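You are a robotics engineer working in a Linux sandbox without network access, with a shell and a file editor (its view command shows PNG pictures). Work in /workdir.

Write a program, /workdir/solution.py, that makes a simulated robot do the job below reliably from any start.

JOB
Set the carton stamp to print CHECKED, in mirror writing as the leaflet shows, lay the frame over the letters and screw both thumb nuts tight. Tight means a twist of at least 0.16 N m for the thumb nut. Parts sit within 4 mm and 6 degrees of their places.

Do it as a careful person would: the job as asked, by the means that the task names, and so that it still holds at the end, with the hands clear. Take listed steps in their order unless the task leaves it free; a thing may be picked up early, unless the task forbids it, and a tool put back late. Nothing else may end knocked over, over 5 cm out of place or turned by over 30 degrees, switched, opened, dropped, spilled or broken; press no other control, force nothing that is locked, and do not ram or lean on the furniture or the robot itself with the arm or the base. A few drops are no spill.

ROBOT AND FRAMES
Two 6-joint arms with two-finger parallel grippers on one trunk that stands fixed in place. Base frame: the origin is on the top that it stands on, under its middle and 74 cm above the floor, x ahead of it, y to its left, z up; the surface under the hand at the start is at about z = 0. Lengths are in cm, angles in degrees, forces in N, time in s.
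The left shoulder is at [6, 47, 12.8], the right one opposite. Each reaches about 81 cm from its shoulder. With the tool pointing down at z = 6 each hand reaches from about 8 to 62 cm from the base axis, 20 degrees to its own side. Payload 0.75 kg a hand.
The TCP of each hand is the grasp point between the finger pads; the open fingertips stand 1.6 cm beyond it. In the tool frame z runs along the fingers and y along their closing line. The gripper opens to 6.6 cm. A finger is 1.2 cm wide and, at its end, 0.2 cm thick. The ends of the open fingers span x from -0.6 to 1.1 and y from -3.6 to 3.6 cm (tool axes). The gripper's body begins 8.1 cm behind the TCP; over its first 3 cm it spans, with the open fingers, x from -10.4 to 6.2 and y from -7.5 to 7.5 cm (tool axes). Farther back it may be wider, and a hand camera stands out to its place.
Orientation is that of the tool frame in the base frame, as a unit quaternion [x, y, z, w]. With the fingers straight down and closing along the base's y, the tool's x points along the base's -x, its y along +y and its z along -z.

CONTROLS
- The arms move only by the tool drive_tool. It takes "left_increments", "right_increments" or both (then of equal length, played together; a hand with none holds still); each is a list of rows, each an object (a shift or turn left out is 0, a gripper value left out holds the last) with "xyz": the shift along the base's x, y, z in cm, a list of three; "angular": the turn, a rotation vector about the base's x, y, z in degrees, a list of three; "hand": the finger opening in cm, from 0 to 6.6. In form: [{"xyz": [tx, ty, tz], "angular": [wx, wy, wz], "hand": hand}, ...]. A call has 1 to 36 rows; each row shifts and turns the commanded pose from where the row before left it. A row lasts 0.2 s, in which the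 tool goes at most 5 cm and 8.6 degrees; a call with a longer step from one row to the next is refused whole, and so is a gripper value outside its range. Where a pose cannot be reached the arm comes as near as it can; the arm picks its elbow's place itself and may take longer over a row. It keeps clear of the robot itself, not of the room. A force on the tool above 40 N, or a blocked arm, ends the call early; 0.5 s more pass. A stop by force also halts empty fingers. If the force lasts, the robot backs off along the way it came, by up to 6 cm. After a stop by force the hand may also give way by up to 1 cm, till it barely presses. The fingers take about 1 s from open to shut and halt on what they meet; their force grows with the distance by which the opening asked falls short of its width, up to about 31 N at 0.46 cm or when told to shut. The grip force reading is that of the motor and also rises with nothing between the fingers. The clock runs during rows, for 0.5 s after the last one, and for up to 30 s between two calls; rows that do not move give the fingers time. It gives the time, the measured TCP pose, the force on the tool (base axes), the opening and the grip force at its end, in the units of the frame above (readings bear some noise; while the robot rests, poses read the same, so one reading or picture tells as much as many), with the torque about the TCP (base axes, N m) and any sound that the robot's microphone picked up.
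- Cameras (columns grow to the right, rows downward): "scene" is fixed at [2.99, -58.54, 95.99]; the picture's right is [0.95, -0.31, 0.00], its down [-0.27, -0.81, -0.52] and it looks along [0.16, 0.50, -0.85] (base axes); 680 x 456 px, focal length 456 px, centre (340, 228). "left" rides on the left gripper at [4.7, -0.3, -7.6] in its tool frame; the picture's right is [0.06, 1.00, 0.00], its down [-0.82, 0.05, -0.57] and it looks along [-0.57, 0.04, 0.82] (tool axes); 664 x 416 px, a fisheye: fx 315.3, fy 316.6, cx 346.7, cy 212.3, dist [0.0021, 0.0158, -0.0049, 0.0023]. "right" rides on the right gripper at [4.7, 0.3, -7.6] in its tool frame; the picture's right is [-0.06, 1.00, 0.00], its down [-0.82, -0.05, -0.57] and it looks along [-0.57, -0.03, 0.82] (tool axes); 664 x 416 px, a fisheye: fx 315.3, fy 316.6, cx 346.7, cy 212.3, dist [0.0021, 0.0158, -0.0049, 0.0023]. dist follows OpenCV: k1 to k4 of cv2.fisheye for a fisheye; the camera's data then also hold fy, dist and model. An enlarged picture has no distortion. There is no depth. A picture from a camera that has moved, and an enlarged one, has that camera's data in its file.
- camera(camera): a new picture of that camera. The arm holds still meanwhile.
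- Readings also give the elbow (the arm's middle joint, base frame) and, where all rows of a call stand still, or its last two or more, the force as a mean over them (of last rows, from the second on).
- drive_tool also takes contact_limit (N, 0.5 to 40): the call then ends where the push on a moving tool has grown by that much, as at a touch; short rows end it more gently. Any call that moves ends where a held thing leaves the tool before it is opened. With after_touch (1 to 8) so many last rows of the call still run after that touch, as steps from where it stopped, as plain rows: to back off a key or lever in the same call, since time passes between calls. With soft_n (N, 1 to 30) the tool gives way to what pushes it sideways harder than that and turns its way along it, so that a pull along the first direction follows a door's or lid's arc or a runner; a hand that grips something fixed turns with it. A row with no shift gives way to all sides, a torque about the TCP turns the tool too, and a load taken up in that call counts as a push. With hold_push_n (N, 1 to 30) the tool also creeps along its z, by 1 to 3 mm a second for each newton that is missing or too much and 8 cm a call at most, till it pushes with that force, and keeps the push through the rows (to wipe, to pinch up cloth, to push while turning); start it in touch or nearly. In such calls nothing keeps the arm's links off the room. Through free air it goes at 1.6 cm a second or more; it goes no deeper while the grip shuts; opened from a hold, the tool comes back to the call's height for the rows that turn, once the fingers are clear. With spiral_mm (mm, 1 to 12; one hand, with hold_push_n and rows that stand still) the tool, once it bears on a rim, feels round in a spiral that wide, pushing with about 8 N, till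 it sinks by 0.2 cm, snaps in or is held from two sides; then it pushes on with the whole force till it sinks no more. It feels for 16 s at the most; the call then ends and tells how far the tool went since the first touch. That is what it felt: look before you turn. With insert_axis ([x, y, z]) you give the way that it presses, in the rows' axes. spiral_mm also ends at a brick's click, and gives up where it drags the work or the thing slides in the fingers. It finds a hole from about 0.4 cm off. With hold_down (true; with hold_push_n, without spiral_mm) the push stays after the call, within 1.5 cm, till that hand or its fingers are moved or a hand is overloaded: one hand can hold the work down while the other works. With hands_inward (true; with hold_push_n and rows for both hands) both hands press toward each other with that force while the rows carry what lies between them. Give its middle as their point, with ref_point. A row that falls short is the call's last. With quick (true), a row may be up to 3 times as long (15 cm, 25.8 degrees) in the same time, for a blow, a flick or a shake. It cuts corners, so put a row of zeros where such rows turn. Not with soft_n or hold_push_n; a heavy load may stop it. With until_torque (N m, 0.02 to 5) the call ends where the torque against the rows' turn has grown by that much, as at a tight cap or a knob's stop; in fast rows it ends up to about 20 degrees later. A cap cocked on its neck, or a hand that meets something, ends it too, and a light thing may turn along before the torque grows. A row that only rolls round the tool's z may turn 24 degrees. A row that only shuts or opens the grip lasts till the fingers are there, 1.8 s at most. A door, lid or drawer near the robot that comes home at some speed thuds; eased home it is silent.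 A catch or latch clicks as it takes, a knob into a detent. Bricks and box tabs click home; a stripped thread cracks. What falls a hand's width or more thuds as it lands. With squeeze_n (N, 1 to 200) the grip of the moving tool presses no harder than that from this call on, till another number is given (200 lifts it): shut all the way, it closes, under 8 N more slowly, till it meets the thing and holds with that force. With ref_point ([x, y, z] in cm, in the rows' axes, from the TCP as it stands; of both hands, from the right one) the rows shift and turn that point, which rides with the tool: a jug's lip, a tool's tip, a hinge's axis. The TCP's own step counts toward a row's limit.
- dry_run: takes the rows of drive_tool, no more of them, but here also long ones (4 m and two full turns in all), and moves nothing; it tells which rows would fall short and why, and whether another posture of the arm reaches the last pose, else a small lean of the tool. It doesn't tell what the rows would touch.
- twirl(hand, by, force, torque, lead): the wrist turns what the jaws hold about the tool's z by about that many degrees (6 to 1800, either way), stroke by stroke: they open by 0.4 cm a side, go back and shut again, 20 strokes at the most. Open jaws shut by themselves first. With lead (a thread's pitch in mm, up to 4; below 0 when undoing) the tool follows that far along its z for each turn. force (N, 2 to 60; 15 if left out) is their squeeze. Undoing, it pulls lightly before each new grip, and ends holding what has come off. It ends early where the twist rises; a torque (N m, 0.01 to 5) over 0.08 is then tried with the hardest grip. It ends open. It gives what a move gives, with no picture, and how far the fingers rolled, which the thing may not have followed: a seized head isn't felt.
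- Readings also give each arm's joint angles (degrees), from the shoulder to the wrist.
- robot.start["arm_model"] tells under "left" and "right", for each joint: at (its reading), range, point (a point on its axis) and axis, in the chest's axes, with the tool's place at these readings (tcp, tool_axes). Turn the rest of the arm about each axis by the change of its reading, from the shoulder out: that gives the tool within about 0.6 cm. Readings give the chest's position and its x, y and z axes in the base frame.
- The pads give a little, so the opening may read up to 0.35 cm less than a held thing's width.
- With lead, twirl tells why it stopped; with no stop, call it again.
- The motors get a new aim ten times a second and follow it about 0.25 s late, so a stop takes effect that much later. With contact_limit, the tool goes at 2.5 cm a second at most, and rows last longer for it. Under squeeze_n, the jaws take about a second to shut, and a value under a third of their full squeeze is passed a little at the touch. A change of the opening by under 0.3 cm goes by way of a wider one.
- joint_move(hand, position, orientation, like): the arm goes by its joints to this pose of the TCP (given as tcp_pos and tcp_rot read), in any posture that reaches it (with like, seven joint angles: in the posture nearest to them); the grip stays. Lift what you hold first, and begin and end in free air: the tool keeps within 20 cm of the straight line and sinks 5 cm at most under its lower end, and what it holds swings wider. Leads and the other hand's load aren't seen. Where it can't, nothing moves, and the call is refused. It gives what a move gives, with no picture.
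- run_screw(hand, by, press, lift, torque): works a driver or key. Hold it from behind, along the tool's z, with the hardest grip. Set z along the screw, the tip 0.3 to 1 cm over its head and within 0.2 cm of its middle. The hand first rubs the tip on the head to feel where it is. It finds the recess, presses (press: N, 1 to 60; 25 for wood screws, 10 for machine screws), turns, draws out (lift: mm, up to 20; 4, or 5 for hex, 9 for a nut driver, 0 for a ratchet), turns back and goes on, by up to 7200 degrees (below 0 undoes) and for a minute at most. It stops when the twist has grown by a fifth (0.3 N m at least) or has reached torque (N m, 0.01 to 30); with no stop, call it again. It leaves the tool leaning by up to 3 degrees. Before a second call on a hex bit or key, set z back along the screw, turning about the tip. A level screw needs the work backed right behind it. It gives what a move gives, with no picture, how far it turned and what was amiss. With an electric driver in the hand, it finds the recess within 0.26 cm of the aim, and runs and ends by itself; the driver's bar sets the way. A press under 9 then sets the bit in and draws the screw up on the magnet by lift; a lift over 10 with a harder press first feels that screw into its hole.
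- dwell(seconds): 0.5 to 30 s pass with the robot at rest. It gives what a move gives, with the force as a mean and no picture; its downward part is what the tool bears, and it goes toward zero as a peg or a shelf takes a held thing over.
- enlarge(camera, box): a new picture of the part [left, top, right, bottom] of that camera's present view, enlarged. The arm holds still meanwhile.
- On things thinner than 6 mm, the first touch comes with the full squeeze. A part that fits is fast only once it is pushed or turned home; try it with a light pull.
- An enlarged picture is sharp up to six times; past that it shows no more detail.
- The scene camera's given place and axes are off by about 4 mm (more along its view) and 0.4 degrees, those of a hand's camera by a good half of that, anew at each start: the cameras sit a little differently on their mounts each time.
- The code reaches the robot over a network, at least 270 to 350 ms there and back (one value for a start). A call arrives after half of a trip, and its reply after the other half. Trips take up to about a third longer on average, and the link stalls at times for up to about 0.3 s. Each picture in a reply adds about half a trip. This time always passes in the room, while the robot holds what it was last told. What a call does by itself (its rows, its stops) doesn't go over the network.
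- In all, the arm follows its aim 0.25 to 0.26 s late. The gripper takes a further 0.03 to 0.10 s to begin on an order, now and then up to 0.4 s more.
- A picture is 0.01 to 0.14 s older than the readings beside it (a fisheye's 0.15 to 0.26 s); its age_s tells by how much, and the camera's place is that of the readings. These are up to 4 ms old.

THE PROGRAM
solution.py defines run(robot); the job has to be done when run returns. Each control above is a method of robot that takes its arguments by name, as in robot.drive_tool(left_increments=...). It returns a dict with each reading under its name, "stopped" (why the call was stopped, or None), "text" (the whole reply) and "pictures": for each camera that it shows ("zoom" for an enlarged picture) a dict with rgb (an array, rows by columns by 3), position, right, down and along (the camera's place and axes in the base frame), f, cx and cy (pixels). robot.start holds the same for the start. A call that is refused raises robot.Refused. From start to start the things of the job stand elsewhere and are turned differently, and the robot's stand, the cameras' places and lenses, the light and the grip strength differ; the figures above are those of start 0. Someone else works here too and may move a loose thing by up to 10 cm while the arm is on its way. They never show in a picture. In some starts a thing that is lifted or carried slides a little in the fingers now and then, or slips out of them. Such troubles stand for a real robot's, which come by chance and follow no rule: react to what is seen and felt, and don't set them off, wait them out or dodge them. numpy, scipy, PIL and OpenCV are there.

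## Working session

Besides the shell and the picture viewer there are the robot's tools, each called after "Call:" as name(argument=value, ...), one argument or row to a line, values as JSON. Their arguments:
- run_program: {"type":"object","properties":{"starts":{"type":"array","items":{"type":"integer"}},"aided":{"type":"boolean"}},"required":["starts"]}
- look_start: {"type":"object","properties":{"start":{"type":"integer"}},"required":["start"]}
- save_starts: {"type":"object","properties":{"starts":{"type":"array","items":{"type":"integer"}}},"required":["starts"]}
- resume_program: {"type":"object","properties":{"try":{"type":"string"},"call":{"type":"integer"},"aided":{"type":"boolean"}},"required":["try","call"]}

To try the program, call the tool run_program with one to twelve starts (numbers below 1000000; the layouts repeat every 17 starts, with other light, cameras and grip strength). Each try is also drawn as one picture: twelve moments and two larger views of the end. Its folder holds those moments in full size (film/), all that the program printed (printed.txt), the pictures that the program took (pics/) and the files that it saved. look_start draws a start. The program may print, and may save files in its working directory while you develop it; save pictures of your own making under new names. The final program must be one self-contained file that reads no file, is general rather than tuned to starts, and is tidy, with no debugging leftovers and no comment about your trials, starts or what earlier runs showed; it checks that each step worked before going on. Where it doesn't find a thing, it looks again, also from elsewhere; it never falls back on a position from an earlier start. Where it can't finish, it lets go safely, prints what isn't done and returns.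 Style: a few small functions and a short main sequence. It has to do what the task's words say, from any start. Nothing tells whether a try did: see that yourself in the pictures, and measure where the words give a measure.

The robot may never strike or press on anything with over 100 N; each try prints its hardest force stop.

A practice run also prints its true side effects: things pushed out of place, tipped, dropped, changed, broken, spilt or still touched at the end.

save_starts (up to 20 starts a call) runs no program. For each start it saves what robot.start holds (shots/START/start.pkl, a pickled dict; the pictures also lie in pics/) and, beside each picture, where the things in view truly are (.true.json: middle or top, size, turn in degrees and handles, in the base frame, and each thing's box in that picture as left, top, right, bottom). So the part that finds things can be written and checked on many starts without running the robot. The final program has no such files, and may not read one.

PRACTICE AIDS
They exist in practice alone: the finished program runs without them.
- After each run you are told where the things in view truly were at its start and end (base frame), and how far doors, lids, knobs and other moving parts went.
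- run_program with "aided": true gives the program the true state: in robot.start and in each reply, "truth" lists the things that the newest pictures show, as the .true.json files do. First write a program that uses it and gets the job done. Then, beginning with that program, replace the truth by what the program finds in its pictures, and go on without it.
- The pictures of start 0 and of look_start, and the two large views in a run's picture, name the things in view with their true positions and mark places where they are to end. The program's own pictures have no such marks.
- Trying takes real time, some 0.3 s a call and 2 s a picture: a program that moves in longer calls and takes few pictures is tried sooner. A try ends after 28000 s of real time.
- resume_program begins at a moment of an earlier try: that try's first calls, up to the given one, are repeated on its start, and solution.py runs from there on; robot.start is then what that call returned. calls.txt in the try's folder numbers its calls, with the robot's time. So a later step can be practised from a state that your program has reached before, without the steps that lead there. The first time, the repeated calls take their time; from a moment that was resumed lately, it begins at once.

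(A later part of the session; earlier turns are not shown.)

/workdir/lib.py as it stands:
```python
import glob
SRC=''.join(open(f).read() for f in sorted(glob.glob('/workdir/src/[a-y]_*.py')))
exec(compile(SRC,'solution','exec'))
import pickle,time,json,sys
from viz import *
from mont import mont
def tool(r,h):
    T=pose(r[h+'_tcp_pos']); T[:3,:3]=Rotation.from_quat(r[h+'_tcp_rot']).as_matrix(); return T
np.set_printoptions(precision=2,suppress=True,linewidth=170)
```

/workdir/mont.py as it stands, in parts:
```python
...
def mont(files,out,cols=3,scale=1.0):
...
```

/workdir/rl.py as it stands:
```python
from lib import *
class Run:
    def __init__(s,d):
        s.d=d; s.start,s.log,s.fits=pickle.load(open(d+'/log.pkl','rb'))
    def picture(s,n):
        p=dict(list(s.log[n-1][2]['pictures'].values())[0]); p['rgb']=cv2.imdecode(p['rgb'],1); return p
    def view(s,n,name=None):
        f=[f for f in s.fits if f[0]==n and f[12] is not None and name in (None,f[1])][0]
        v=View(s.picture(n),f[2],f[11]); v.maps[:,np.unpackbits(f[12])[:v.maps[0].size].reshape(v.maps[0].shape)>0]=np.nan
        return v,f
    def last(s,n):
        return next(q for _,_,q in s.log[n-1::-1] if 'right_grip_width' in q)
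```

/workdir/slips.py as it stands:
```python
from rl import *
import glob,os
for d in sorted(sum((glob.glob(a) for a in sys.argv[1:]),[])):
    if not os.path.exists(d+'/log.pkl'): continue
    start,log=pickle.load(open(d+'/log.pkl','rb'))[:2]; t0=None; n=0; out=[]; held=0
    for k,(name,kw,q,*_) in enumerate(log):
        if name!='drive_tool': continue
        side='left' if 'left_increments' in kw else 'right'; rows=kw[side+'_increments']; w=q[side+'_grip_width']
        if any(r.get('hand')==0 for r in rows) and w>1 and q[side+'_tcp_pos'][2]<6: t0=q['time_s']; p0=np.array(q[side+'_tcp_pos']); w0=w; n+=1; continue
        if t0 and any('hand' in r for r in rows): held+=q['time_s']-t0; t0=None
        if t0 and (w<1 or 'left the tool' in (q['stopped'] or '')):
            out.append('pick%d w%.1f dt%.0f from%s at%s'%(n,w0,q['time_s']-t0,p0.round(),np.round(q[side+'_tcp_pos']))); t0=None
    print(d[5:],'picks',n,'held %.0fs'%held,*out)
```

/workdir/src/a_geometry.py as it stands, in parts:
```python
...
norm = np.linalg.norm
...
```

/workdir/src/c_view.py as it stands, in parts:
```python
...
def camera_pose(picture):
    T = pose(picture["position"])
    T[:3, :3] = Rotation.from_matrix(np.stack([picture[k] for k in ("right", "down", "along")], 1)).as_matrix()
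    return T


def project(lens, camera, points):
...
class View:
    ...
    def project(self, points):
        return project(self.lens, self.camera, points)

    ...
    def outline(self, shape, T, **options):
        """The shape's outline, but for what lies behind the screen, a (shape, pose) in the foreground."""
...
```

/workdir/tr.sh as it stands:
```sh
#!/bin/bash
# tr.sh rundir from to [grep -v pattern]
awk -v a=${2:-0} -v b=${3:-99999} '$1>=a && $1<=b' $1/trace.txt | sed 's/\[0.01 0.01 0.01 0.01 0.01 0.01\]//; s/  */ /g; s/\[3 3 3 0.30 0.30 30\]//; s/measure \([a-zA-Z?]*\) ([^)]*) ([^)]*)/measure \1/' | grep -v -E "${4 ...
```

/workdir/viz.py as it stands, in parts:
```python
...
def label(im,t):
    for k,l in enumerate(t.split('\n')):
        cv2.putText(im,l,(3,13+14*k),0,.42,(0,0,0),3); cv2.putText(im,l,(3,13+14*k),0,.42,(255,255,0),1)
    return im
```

View /workdir/v/a.png

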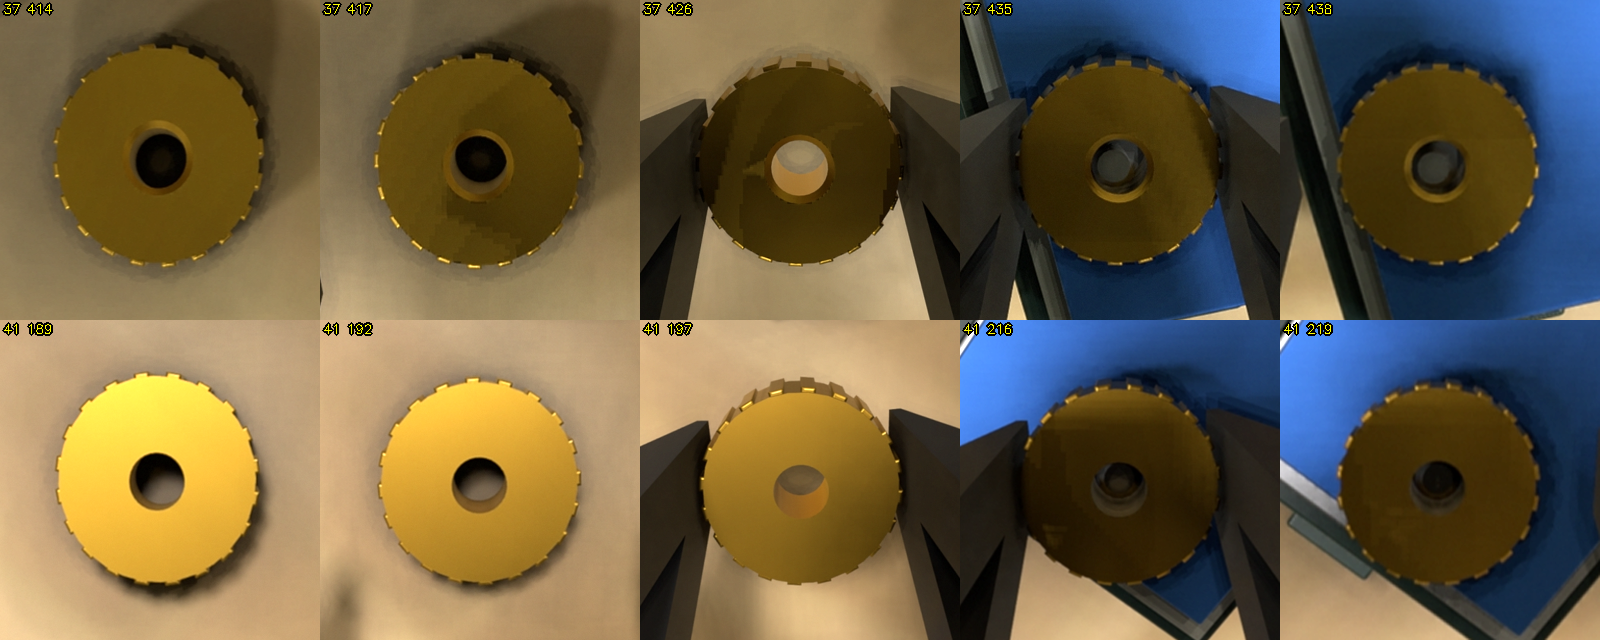

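```bash
cd /workdir && ./tr.sh runs/015_start48 345 405 "measure stamp|read_letter" 170 | head -50
```

```text
 351 628.1 recognise [11.84 -6.82 1.8 ] ? [[0.00 [0 90 0]] [0.00 [0 -90 0]] [0.00 [102 0 0]] [0.00 [-102 0 0]] [0.00 [180 0 0]]] 0.90 range(0, 360, 15) = ?(11.99 -6.62 0.
 351 628.1 recognise [45.55 -8.77 1.8 ] ? [[0.00 [0 90 0]] [0.00 [0 -90 0]] [0.00 [102 0 0]] [0.00 [-102 0 0]] [0.00 [180 0 0]]] 0.90 range(0, 360, 15) = None #349
 351 628.1 recognise [ 31.48 -11.46 10.7 ] ? [[8.90 [0 90 0]] [8.90 [0 -90 0]] [8.90 [102 0 0]] [8.90 [-102 0 0]] [8.90 [180 0 0]]] 0.90 range(0, 360, 15) = ?(30.62 -12.3
 351 628.1 recognise [27.26 -7.38 10.7 ] ? [[8.90 [0 90 0]] [8.90 [0 -90 0]] [8.90 [102 0 0]] [8.90 [-102 0 0]] [8.90 [180 0 0]]] 0.90 range(0, 360, 15) = ?(27.43 -6.35 1
 351 628.1 DROPPED K[12.5, -6.7, 0.9] y17.0 t90 | FOUND ?(11.99 -6.62 0.73 y133.5 t90.9) ?(27.43 -6.35 10.22 y179.9 t175.3)
 351 628.1 < recover = None 
 351 628.1 > set_letter K (-2.01 0.00 0.75 y0.0 t0.0)
 351 628.1 > find K (-2.01 0.00 0.75 y0.0 t0.0)
 351 628.1 < find = ?(11.99 -6.62 0.73 y133.5 t90.9) 
 351 628.1 > approach ?(11.99 -6.62 0.73 y133.5 t90.9) (-2.01 0.00 0.75 y0.0 t0.0)
 354 638.5 move right (11.83 -6.76 8.98 y0.8 t178.7) 0.80 = None n1 miss [ 0.12 -0. -0.12 -0.4 -0.06 0.06] F [-0.3, 0.8, 0.6]
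 355 638.5 inspect right ?(11.99 -6.62 0.73 y133.5 t90.9) = None #355
 355 638.5 < approach = Pick(10.01 right hand(-1.25 0.00 -0.28 y-0.0 t90.0) False) 
 356 641.8 move right (12.22 -7.09 4.93 y-1.2 t178.4) 0.15 = None n1 miss [-0.11 -0.09 -0.12 -0.24 0.04 -0.5 ] F [-0.6, 0.3, 0.9]
 357 641.8 inspect right ?(12.39 -7.05 0.87 y158.9 t91.5) = None #357
 362 648.5 move right (12.06 -7.06 2.31 y-1.2 t179.3) 0.10 = None n5 miss [ 0.07 0.06 0.15 0.41 -0.31 0.16] F [-0.7, -0.3, -1.6]
 363 649.7 close right = None w 3.40
 365 651.1 measure_held right = None #365 sh0.52 grip [ 0.27 0.02 1.37 -130.47 -0.48 123.21]
 365 651.1 > set_down right (-2.01 0.00 0.75 y0.0 t0.0)
 370 662.7 move right (14.21 -5.72 3.45 y-120.1 t176.7) 0.30 = None n2 miss [-0.06 0.04 0.11 -0.31 0.07 0.14] F [0.3, 1.0, 1.2]
 371 666.3 press right 2 14 = None tool (14.34 -5.74 2.28 y-120.2 t176.5) F [-0.1, -1.1, 6.2] | 
 373 669.0 < set_down = None 
 373 669.0 > find K (-2.01 0.00 0.75 y0.0 t0.0)
 373 669.0 < find = ?(14.13 -6.01 0.90 y-120.0 t90.0) 
 373 669.0 > approach ?(14.13 -6.01 0.90 y-120.0 t90.0) (-2.01 0.00 0.75 y0.0 t0.0)
 377 677.5 move right (11.06 -11.33 6.42 y-120.0 t130.0) 0.80 = None n1 miss [ 0.42 0.08 -0.58 -1.12 -0.06 -0.08] F [0.2, 0.3, 1.2]
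 379 677.5 ! inspect the ? is not where it was seen
 379 677.5 ! approach the ? is not where it was seen
 379 677.5 ! set_letter the ? is not where it was seen
 379 677.5 > recover (-2.01 0.00 0.75 y0.0 t0.0)
 387 692.2 recognise [13.96 -5.9 1.8 ] ? [[0.00 [0 90 0]] [0.00 [0 -90 0]] [0.00 [102 0 0]] [0.00 [-102 0 0]] [0.00 [180 0 0]]] 0.90 range(0, 360, 15) = ?(13.91 -5.84 0.6
 387 692.2 recognise [13.97 -5.98 1.8 ] ? [[0.00 [0 90 0]] [0.00 [0 -90 0]] [0.00 [102 0 0]] [0.00 [-102 0 0]] [0.00 [180 0 0]]] 0.90 range(0, 360, 15) = ?(13.99 -5.84 0.
 387 692.2 recognise [ -8.32 -19. 1.8 ] ? [[0.00 [0 90 0]] [0.00 [0 -90 0]] [0.00 [102 0 0]] [0.00 [-102 0 0]] [0.00 [180 0 0]]] 0.90 range(0, 360, 15) = None #387
 387 692.2 recognise [30.72 -9.61 10.7 ] ? [[8.90 [0 90 0]] [8.90 [0 -90 0]] [8.90 [102 0 0]] [8.90 [-102 0 0]] [8.90 [180 0 0]]] 0.90 range(0, 360, 15) = None #387
 387 692.2 DROPPED K[14.2, -5.8, 0.9] y-121.0 t90 | FOUND ?(13.91 -5.84 0.69 y102.5 t91.2)
 387 692.2 < recover = None 
 387 692.2 > set_letter K (-2.01 0.00 0.75 y0.0 t0.0)
 387 692.2 > find K (-2.01 0.00 0.75 y0.0 t0.0)
 387 692.2 < find = ?(13.91 -5.84 0.69 y102.5 t91.2) 
 387 692.2 > approach ?(13.91 -5.84 0.69 y102.5 t91.2) (-2.01 0.00 0.75 y0.0 t0.0)
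 390 707.9 move right (10.74 -11.23 6.08 y-122.9 t128.8) 0.80 = None n1 miss [ 0.24 0.05 -0.43 -0.77 -0.48 -0.48] F [0.1, 0.5, 1.4]
 392 707.9 ! inspect the ? is not where it was seen
 392 707.9 ! approach the ? is not where it was seen
 392 707.9 ! set_letter the ? is not where it was seen
 392 707.9 > recover (-2.01 0.00 0.75 y0.0 t0.0)
 400 721.8 recognise [14.04 -5.92 1.8 ] ? [[0.00 [0 90 0]] [0.00 [0 -90 0]] [0.00 [102 0 0]] [0.00 [-102 0 0]] [0.00 [180 0 0]]] 0.90 range(0, 360, 15) = ?(13.85 -5.85 0.
 400 721.8 recognise [13.98 -5.82 1.8 ] ? [[0.00 [0 90 0]] [0.00 [0 -90 0]] [0.00 [102 0 0]] [0.00 [-102 0 0]] [0.00 [180 0 0]]] 0.90 range(0, 360, 15) = ?(13.95 -5.89 0.
 400 721.8 recognise [ -8.16 -18.87 1.8 ] ? [[0.00 [0 90 0]] [0.00 [0 -90 0]] [0.00 [102 0 0]] [0.00 [-102 0 0]] [0.00 [180 0 0]]] 0.90 range(0, 360, 15) = None #400
 400 721.8 recognise [30.71 -9.57 10.7 ] ? [[8.90 [0 90 0]] [8.90 [0 -90 0]] [8.90 [102 0 0]] [8.90 [-102 0 0]] [8.90 [180 0 0]]] 0.90 range(0, 360, 15) = None #400
 400 721.8 DROPPED K[14.2, -5.8, 0.9] y-121.0 t90 | FOUND ?(13.95 -5.89 0.80 y77.9 t91.0)
```

```bash
cd /workdir && python3 - <<'F'
from rl import *
ims=[]
for d,ns in (('runs/015_start48',(355,357,365,378,391)),):
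    r=Run(d)
    for n in ns:
        p=r.picture(n); f=[f for f in r.fits if f[0]==n and f[1]=='?'][-1]; u=project(p,f[2],f[3][:3,3]); s=int(6*p['f']/norm(f[2][:3,3]-f[3][:3,3]))
        im=cv2.resize(cv2.getRectSubPix(p['rgb'],(s,s),(float(u[0]),float(u[1]))),(320,320),interpolation=cv2.INTER_CUBIC)
        im=np.clip(im*1.3,0,255).astype(np.uint8); ims.append(label(im.copy(),str(n)))
        for q in (project(p,f[2],UNREAD.outline(f[3],f[2][:3,3],creases=True)[0])-u)*320/s+160: cv2.circle(im,(int(q[0]),int(q[1])),1,(255,0,0),-1)
        ims.append(label(im,'%.2f'%f[4]))
ims=ims[::2]+ims[1::2]
for d,ns,at in (('runs/015_start50',(48,50),(21.2,-13.1,9.9)),('runs/015_start42',(287,289),(25.5,-14.9,9.7)),('runs/015_start42',(509,),(23.4,-13.4,11.2))):
    r=Run(d)
    for n in ns:
        p=r.picture(n); u=project(p,camera_pose(p),np.array(at)); s=150
        ims.append(label(cv2.resize(cv2.getRectSubPix(p['rgb'],(s,s),(float(u[0]),float(u[1]))),(320,320),interpolation=cv2.INTER_CUBIC),d[-2:]+' '+str(n)))
mont(ims,'/workdir/v/a.png',5)
F
```

```text
(no output)
```

View /workdir/v/a.png

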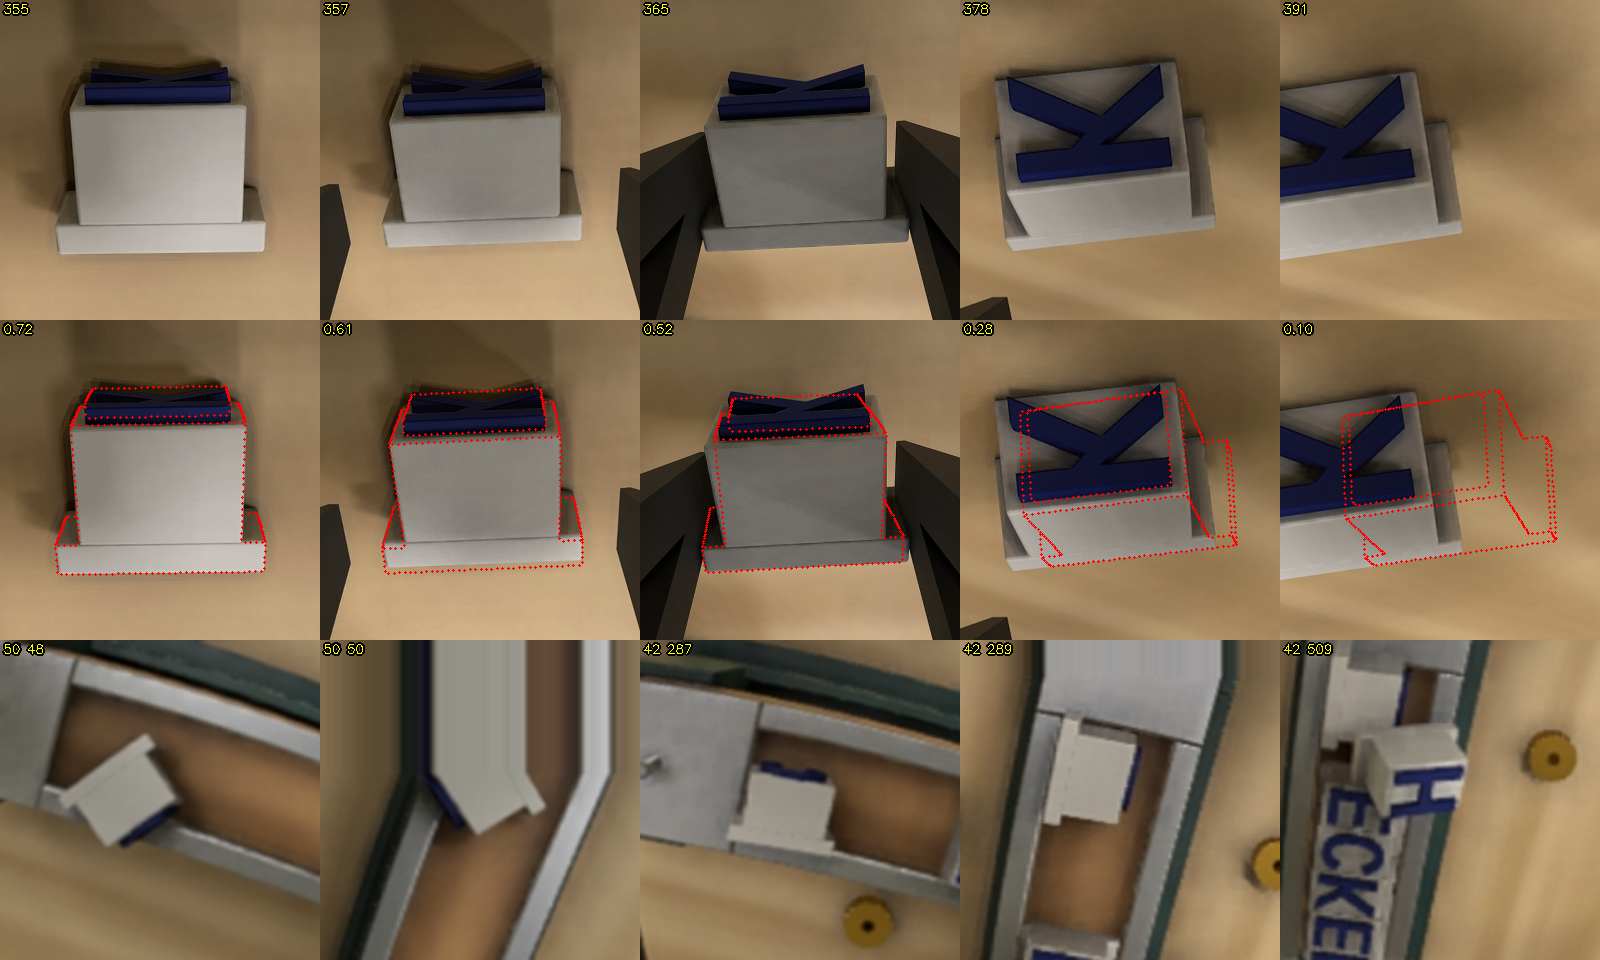

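```bash
cd /workdir && ./tr.sh runs/015_start37 50 210 "measure stamp|read_letter|recognise|find|recover|measure_held" 170 | grep -v -E "^ ?(7[2-9]|8|9|10[0-9]) " | head -60; python3 slips.py 'runs/015_start47'
```

```text
 50 100.3 DROPPED frame[22.7, -43.9, 1.6] y-123.0 t0 | FOUND frame(23.17 -44.03 1.45 y57.6 t1.3) nut(-1.02 -31.76 0.34 y0.4 t0.2)
 50 100.3 > lay_frame frame (0.00 0.00 0.20 y0.0 t0.0)
 50 100.3 > approach frame(23.17 -44.03 1.45 y57.6 t1.3) (0.00 0.00 0.20 y0.0 t0.0)
 53 107.7 move right (23.50 -43.77 9.64 y-122.4 t178.7) 0.80 = None n1 miss [ 0.19 -0.01 -0.09 -0.24 0.39 -0.52] F [0.5, 1.0, 1.2]
 54 107.7 measure frame (22.92 -43.74 1.55 y58.5 t0.0)  = (22.91 -43.73 1.55 y58.5 t0.0) #54 sh0.98 e [ 0.11 0.23 0.08 2.26 -1.36 0.2 ]
 54 107.7 inspect right frame(23.17 -44.03 1.45 y57.6 t1.3) = None #54
 54 107.7 < approach = Pick(0.02 right hand(0.28 0.00 1.20 y180.0 t180.0) True) 
 56 111.0 move right (23.05 -43.49 5.55 y-121.5 t180.0) 0.15 = None n2 miss [ 0.02 0.06 0.07 0.25 -0.02 -0.11] F [1.3, -1.1, 0.9]
 57 111.0 measure frame (22.88 -43.74 1.57 y58.7 t0.0)  = (22.88 -43.73 1.57 y58.7 t0.0) #57 sh0.98 e [ 0.1 0.2 0.08 2.33 -1.23 0.18]
 57 111.0 inspect right frame(22.91 -43.73 1.55 y58.5 t0.0) = None #57
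 63 118.7 move right (23.02 -43.49 2.77 y-121.3 t180.0) 0.10 = None n6 miss [-0.06 -0. -0.9 0.02 0.03 0.09] F [-0.5, 0.3, 1.4]
 64 120.6 close right = None w 0.00
 64 120.6 ! lay_frame the fingers have missed the frame
 84 149.3 move right (23.03 -43.50 2.76 y-121.3 t180.0) 0.10 = None n6 miss [-0.03 -0.07 -0.89 0.49 -0.03 0. ] F [0.2, -0.7, 0.7]
 85 151.2 close right = None w 0.00
 85 151.2 ! lay_frame the fingers have missed the frame
 93 164.8 DROPPED frame[22.7, -43.9, 1.6] y-123.0 t0 | FOUND
 93 164.8 > lay_frame frame (0.00 0.00 0.20 y0.0 t0.0)
 93 164.8 > approach frame(22.88 -43.74 1.56 y58.7 t0.0) (0.00 0.00 0.20 y0.0 t0.0)
 96 170.0 move right (23.03 -43.50 9.76 y-121.3 t180.0) 0.80 = None n1 miss [ 0.14 -0.01 -0.13 -0.06 0.48 -0.52] F [0.4, 0.4, 0.7]
 97 170.0 measure frame (22.92 -43.75 1.53 y58.5 t0.0)  = (22.92 -43.75 1.53 y58.5 t0.0) #97 sh0.98 e [ 0.12 0.23 0.08 2.34 -1.14 0.18]
 97 170.0 inspect right frame(22.88 -43.74 1.56 y58.7 t0.0) = None #97
 97 170.0 < approach = Pick(0.23 right hand(0.28 0.00 1.20 y180.0 t180.0) True) 
 98 172.3 move right (23.06 -43.51 5.53 y-121.5 t180.0) 0.15 = None n1 miss [-0.06 0.03 -0.12 0.11 0.14 0.5 ] F [0.9, -0.1, 1.8]
 99 172.3 measure frame (22.90 -43.72 1.59 y58.7 t0.0)  = (22.90 -43.72 1.59 y58.7 t0.0) #99 sh0.98 e [ 0.11 0.2 0.08 2.38 -1.09 0.17]
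 99 172.3 inspect right frame(22.92 -43.75 1.53 y58.5 t0.0) = None #99
 114 195.5 DROPPED frame[22.9, -44.2, 1.6] y-124.0 t0 | FOUND
 114 195.5 > lay_frame frame (0.00 0.00 0.20 y0.0 t0.0)
 114 195.5 > approach frame(22.90 -43.72 1.59 y58.7 t0.0) (0.00 0.00 0.20 y0.0 t0.0)
 117 200.9 move right (23.04 -43.48 9.79 y-121.3 t180.0) 0.80 = None n1 miss [-0.19 -0.04 -0.2 -0.09 0.69 -0.54] F [-0.1, 0.1, 0.3]
 118 200.9 measure frame (23.15 -44.05 1.52 y57.0 t0.0)  = (23.15 -44.05 1.52 y57.0 t0.0) #118 sh0.98 e [ 0.12 0.23 0.08 2.36 -1.1 0.17]
 118 200.9 inspect right frame(22.90 -43.72 1.59 y58.7 t0.0) = None #118
 118 200.9 < approach = Pick(0.21 right hand(0.28 0.00 1.20 y180.0 t180.0) True) 
 119 203.2 move right (23.30 -43.81 5.52 y-123.0 t180.0) 0.15 = None n1 miss [-0.01 -0.03 -0.1 -0.25 0.06 -0.44] F [0.0, -0.6, 0.6]
 120 203.2 measure frame (23.13 -44.03 1.58 y57.3 t0.0)  = (23.13 -44.02 1.59 y57.3 t0.0) #120 sh0.98 e [ 0.11 0.19 0.08 2.37 -1.09 0.16]
 120 203.2 inspect right frame(23.15 -44.05 1.52 y57.0 t0.0) = None #120
 126 211.5 move right (23.28 -43.79 2.79 y-122.7 t180.0) 0.10 = None n6 miss [ 0.12 0.06 0.03 0.02 -0.23 0.26] F [-0.4, -0.6, 0.1]
 127 213.4 close right = None w 5.10
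 132 222.4 move right (20.32 -9.76 14.23 y-90.2 t167.1) 0.50 = None n1 miss [-0.14 -0.25 -0.53 -0.31 0.46 -0.32] F [0.0, 0.5, 1.5]
 133 222.4 observe right = (-0.11 0.10 4.43 y178.8 t13.3) [ -0.11 0.1 4.43 20.53 -2.69 177.41]
 135 225.7 move right (20.31 -9.33 13.04 y-88.6 t153.9) 0.30 = None n2 miss [ 0.03 -0.07 0. 0.08 -0.02 0.11] F [-1.3, -3.4, -0.8]
 139 231.5 close right = None w 0.00
 139 231.5 INJECT frame (20.29 -9.26 12.09 y-88.3 t153.6)
 139 231.5 ! move injected slip
 139 231.5 ! lay_frame injected slip
 147 244.1 DROPPED frame[20.0, -9.9, 9.3] y-90.0 t0 | FOUND frame(20.20 -10.05 9.53 y90.6 t1.8)
 147 244.1 > lay_frame frame (0.00 0.00 0.20 y0.0 t0.0)
 147 244.1 > approach frame(20.20 -10.05 9.53 y90.6 t1.8) (0.00 0.00 0.20 y0.0 t0.0)
 149 249.9 move right (20.12 -9.53 18.01 y-89.4 t178.2) 0.80 = None n0 miss [-0.01 0.29 -0.76 -0.67 0.66 -0.32] F [-0.2, 1.0, 1.0]
 150 249.9 measure frame (20.30 -10.12 9.19 y90.5 t0.0)  = (20.29 -10.13 9.17 y90.6 t0.0) #150 sh0.97 e [-0.19 0.28 -0.05 1.66 1.14 0.03]
 150 249.9 inspect right frame(20.20 -10.05 9.53 y90.6 t1.8) = None #150
 150 249.9 < approach = Pick(2.28 right hand(0.28 0.00 1.50 y180.0 t180.0) True) 
 151 252.5 move right (20.29 -9.85 13.47 y-89.4 t180.0) 0.15 = None n1 miss [ 0.11 0.02 -0.02 0.15 0.08 -0.24] F [-0.6, 0.1, 0.9]
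 152 252.5 measure frame (20.26 -10.15 9.14 y90.7 t0.0)  = (20.25 -10.15 9.11 y90.7 t0.0) #152 sh0.97 e [-0.17 0.22 -0.1 1.78 1.15 -0.16]
 152 252.5 inspect right frame(20.29 -10.13 9.17 y90.6 t0.0) = None #152
 153 255.4 move right (20.25 -9.87 10.61 y-89.3 t180.0) 0.10 = None n1 miss [ 0. 0.03 -0. -0.03 0.13 -0.02] F [-0.4, 0.7, 0.6]
 154 257.4 close right = None w 5.12
 157 260.7 move right (20.28 -9.99 14.61 y-89.3 t179.8) 0.50 = None n1 miss [-0.09 -0.01 0. 0.01 -0.17 0.14] F [0.4, 0.5, -2.4]
 158 260.7 observe right = (-0.11 0.06 4.04 y179.9 t0.0) [ -0.11 0.06 4.04 0.06 -0.02 179.87]
 160 264.1 move right (20.25 -10.00 13.60 y-89.4 t179.8) 0.30 = None n2 miss [-0.15 0.04 -0.24 -0.58 0.14 -0.1 ] F [1.3, 2.5, -0.5]
015_start47 picks 9 held 558s pick3 w2.4 dt8 from[ 20. -38.   2.] at[ 20. -20.  18.] pick7 w2.3 dt5 from[  6. -15.   2.] at[  5. -15.  19.]
```

```bash
cd /workdir; ls; wc -l src/*; cat build.py; cat src/a_geometry.py
```

```text
a1.py
a2.py
blk0.pkl
blockfit.pkl
build.py
dev.py
drop.py
e1.txt
e2.txt
ed.py
err10.pkl
err13.pkl
ex1.py
ex2.py
ex3.py
ex4.py
exlib.py
g1.py
g2.py
g3.py
g4.py
g5.py
g6.py
g7.py
geo.py
kin.py
lib.py
mem.txt
mont.py
o1.txt
o2.txt
pics
prof
rl.py
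runs
shots
slips.py
solution.py
src
stampfit.pkl
start0
sv.py
sv.sh
t1.py
t10.py
t11.py
t12.py
t13.py
t14.py
t15.py
t16.py
t17.py
t18.py
t19.py
t2.py
t20.py
t21.py
t3.py
t4.py
t5.py
t6.py
t7.py
t8.py
t9.py
tr.sh
traced.txt
truth.py
v
viz.py
vw.py
x1.py
x2.py
x3.py
x4.py
   89 src/a_geometry.py
  126 src/b_shapes.py
  140 src/c_view.py
  244 src/d_arm.py
  254 src/e_scene.py
  107 src/f_plan.py
  266 src/g_job.py
 1226 total
import sys,glob
src=''.join(open(f).read() for f in sorted(glob.glob('/workdir/src/[a-y]_*.py'))).rstrip()+'\n'
if sys.argv[1:]!=['final']:
    ex=open(sys.argv[1]).read() if sys.argv[1:] else ''
    src+='\n\n'+ex+'\nVIZ=""\nTRACED='+open('/workdir/traced.txt').read()+open('/workdir/dev.py').read()
open('/workdir/solution.py','w').write(src); compile(src,'s','exec'); print(len(src.splitlines()),'lines')
"""Set the carton stamp to print CHECKED, lay the frame over the letters and screw both thumb nuts tight.

Lengths are in cm and angles in degrees. A pose is a 4 x 4 matrix; a small motion is a 6-vector (shift, turn).
The arm's readings are off by some degrees, so each fit is made by measuring both parts with the hand camera.
"""
import collections
import contextlib
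import functools
import itertools

import cv2
import numpy as np
from scipy.spatial.transform import Rotation

inv = np.linalg.inv
norm = np.linalg.norm


class Trouble(Exception):
    """A step has not worked."""


# ------------------------------------------------------------------ geometry

def pose(at=(0, 0, 0), turn=(0, 0, 0)):
    T = np.eye(4)
    T[:3, :3] = cv2.Rodrigues(np.radians(np.array(turn, float)))[0]
    T[:3, 3] = at
    return T


def nudge(T, motion):
    """T shifted, and turned about its own origin, in the base's axes."""
    out = pose(T[:3, 3] + motion[:3], motion[3:])
    out[:3, :3] = out[:3, :3] @ T[:3, :3]
    return out


def gap(A, B):
    """The motion that takes A to B."""
    return np.r_[B[:3, 3] - A[:3, 3], Rotation.from_matrix(B[:3, :3] @ A[:3, :3].T).as_rotvec(degrees=True)]


def raised(T, height):
    return pose((0, 0, height)) @ T


def apply(T, points):
    return points @ T[:3, :3].T + T[:3, 3]


def unit(v):
    return v / (norm(v, axis=-1, keepdims=True) + 1e-12)


def tipping(a, b):
    """The shortest turn that takes the direction a to b."""
    axis = np.cross(a, b)
    return unit(axis) * np.degrees(np.arctan2(norm(axis), np.dot(a, b)))


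def spread(*sigmas):
    return np.diag(np.square(sigmas))


def wrap(angle):
    return (angle + 180) % 360 - 180


def heading(v):
    return np.degrees(np.arctan2(v[1], v[0]))


def grid(*axes):
    return np.array(list(itertools.product(*axes)), float)


def box(x, y):
    return [(x, y), (-x, y), (-x, -y), (x, -y)]


def ring(radius, x=0.0, corners=16):
    return [(x + radius * np.cos(a), radius * np.sin(a)) for a in np.arange(corners) * 2 * np.pi / corners]


def mirrored(half):
    return half + [(x, -y) for x, y in half[::-1] if y]
```

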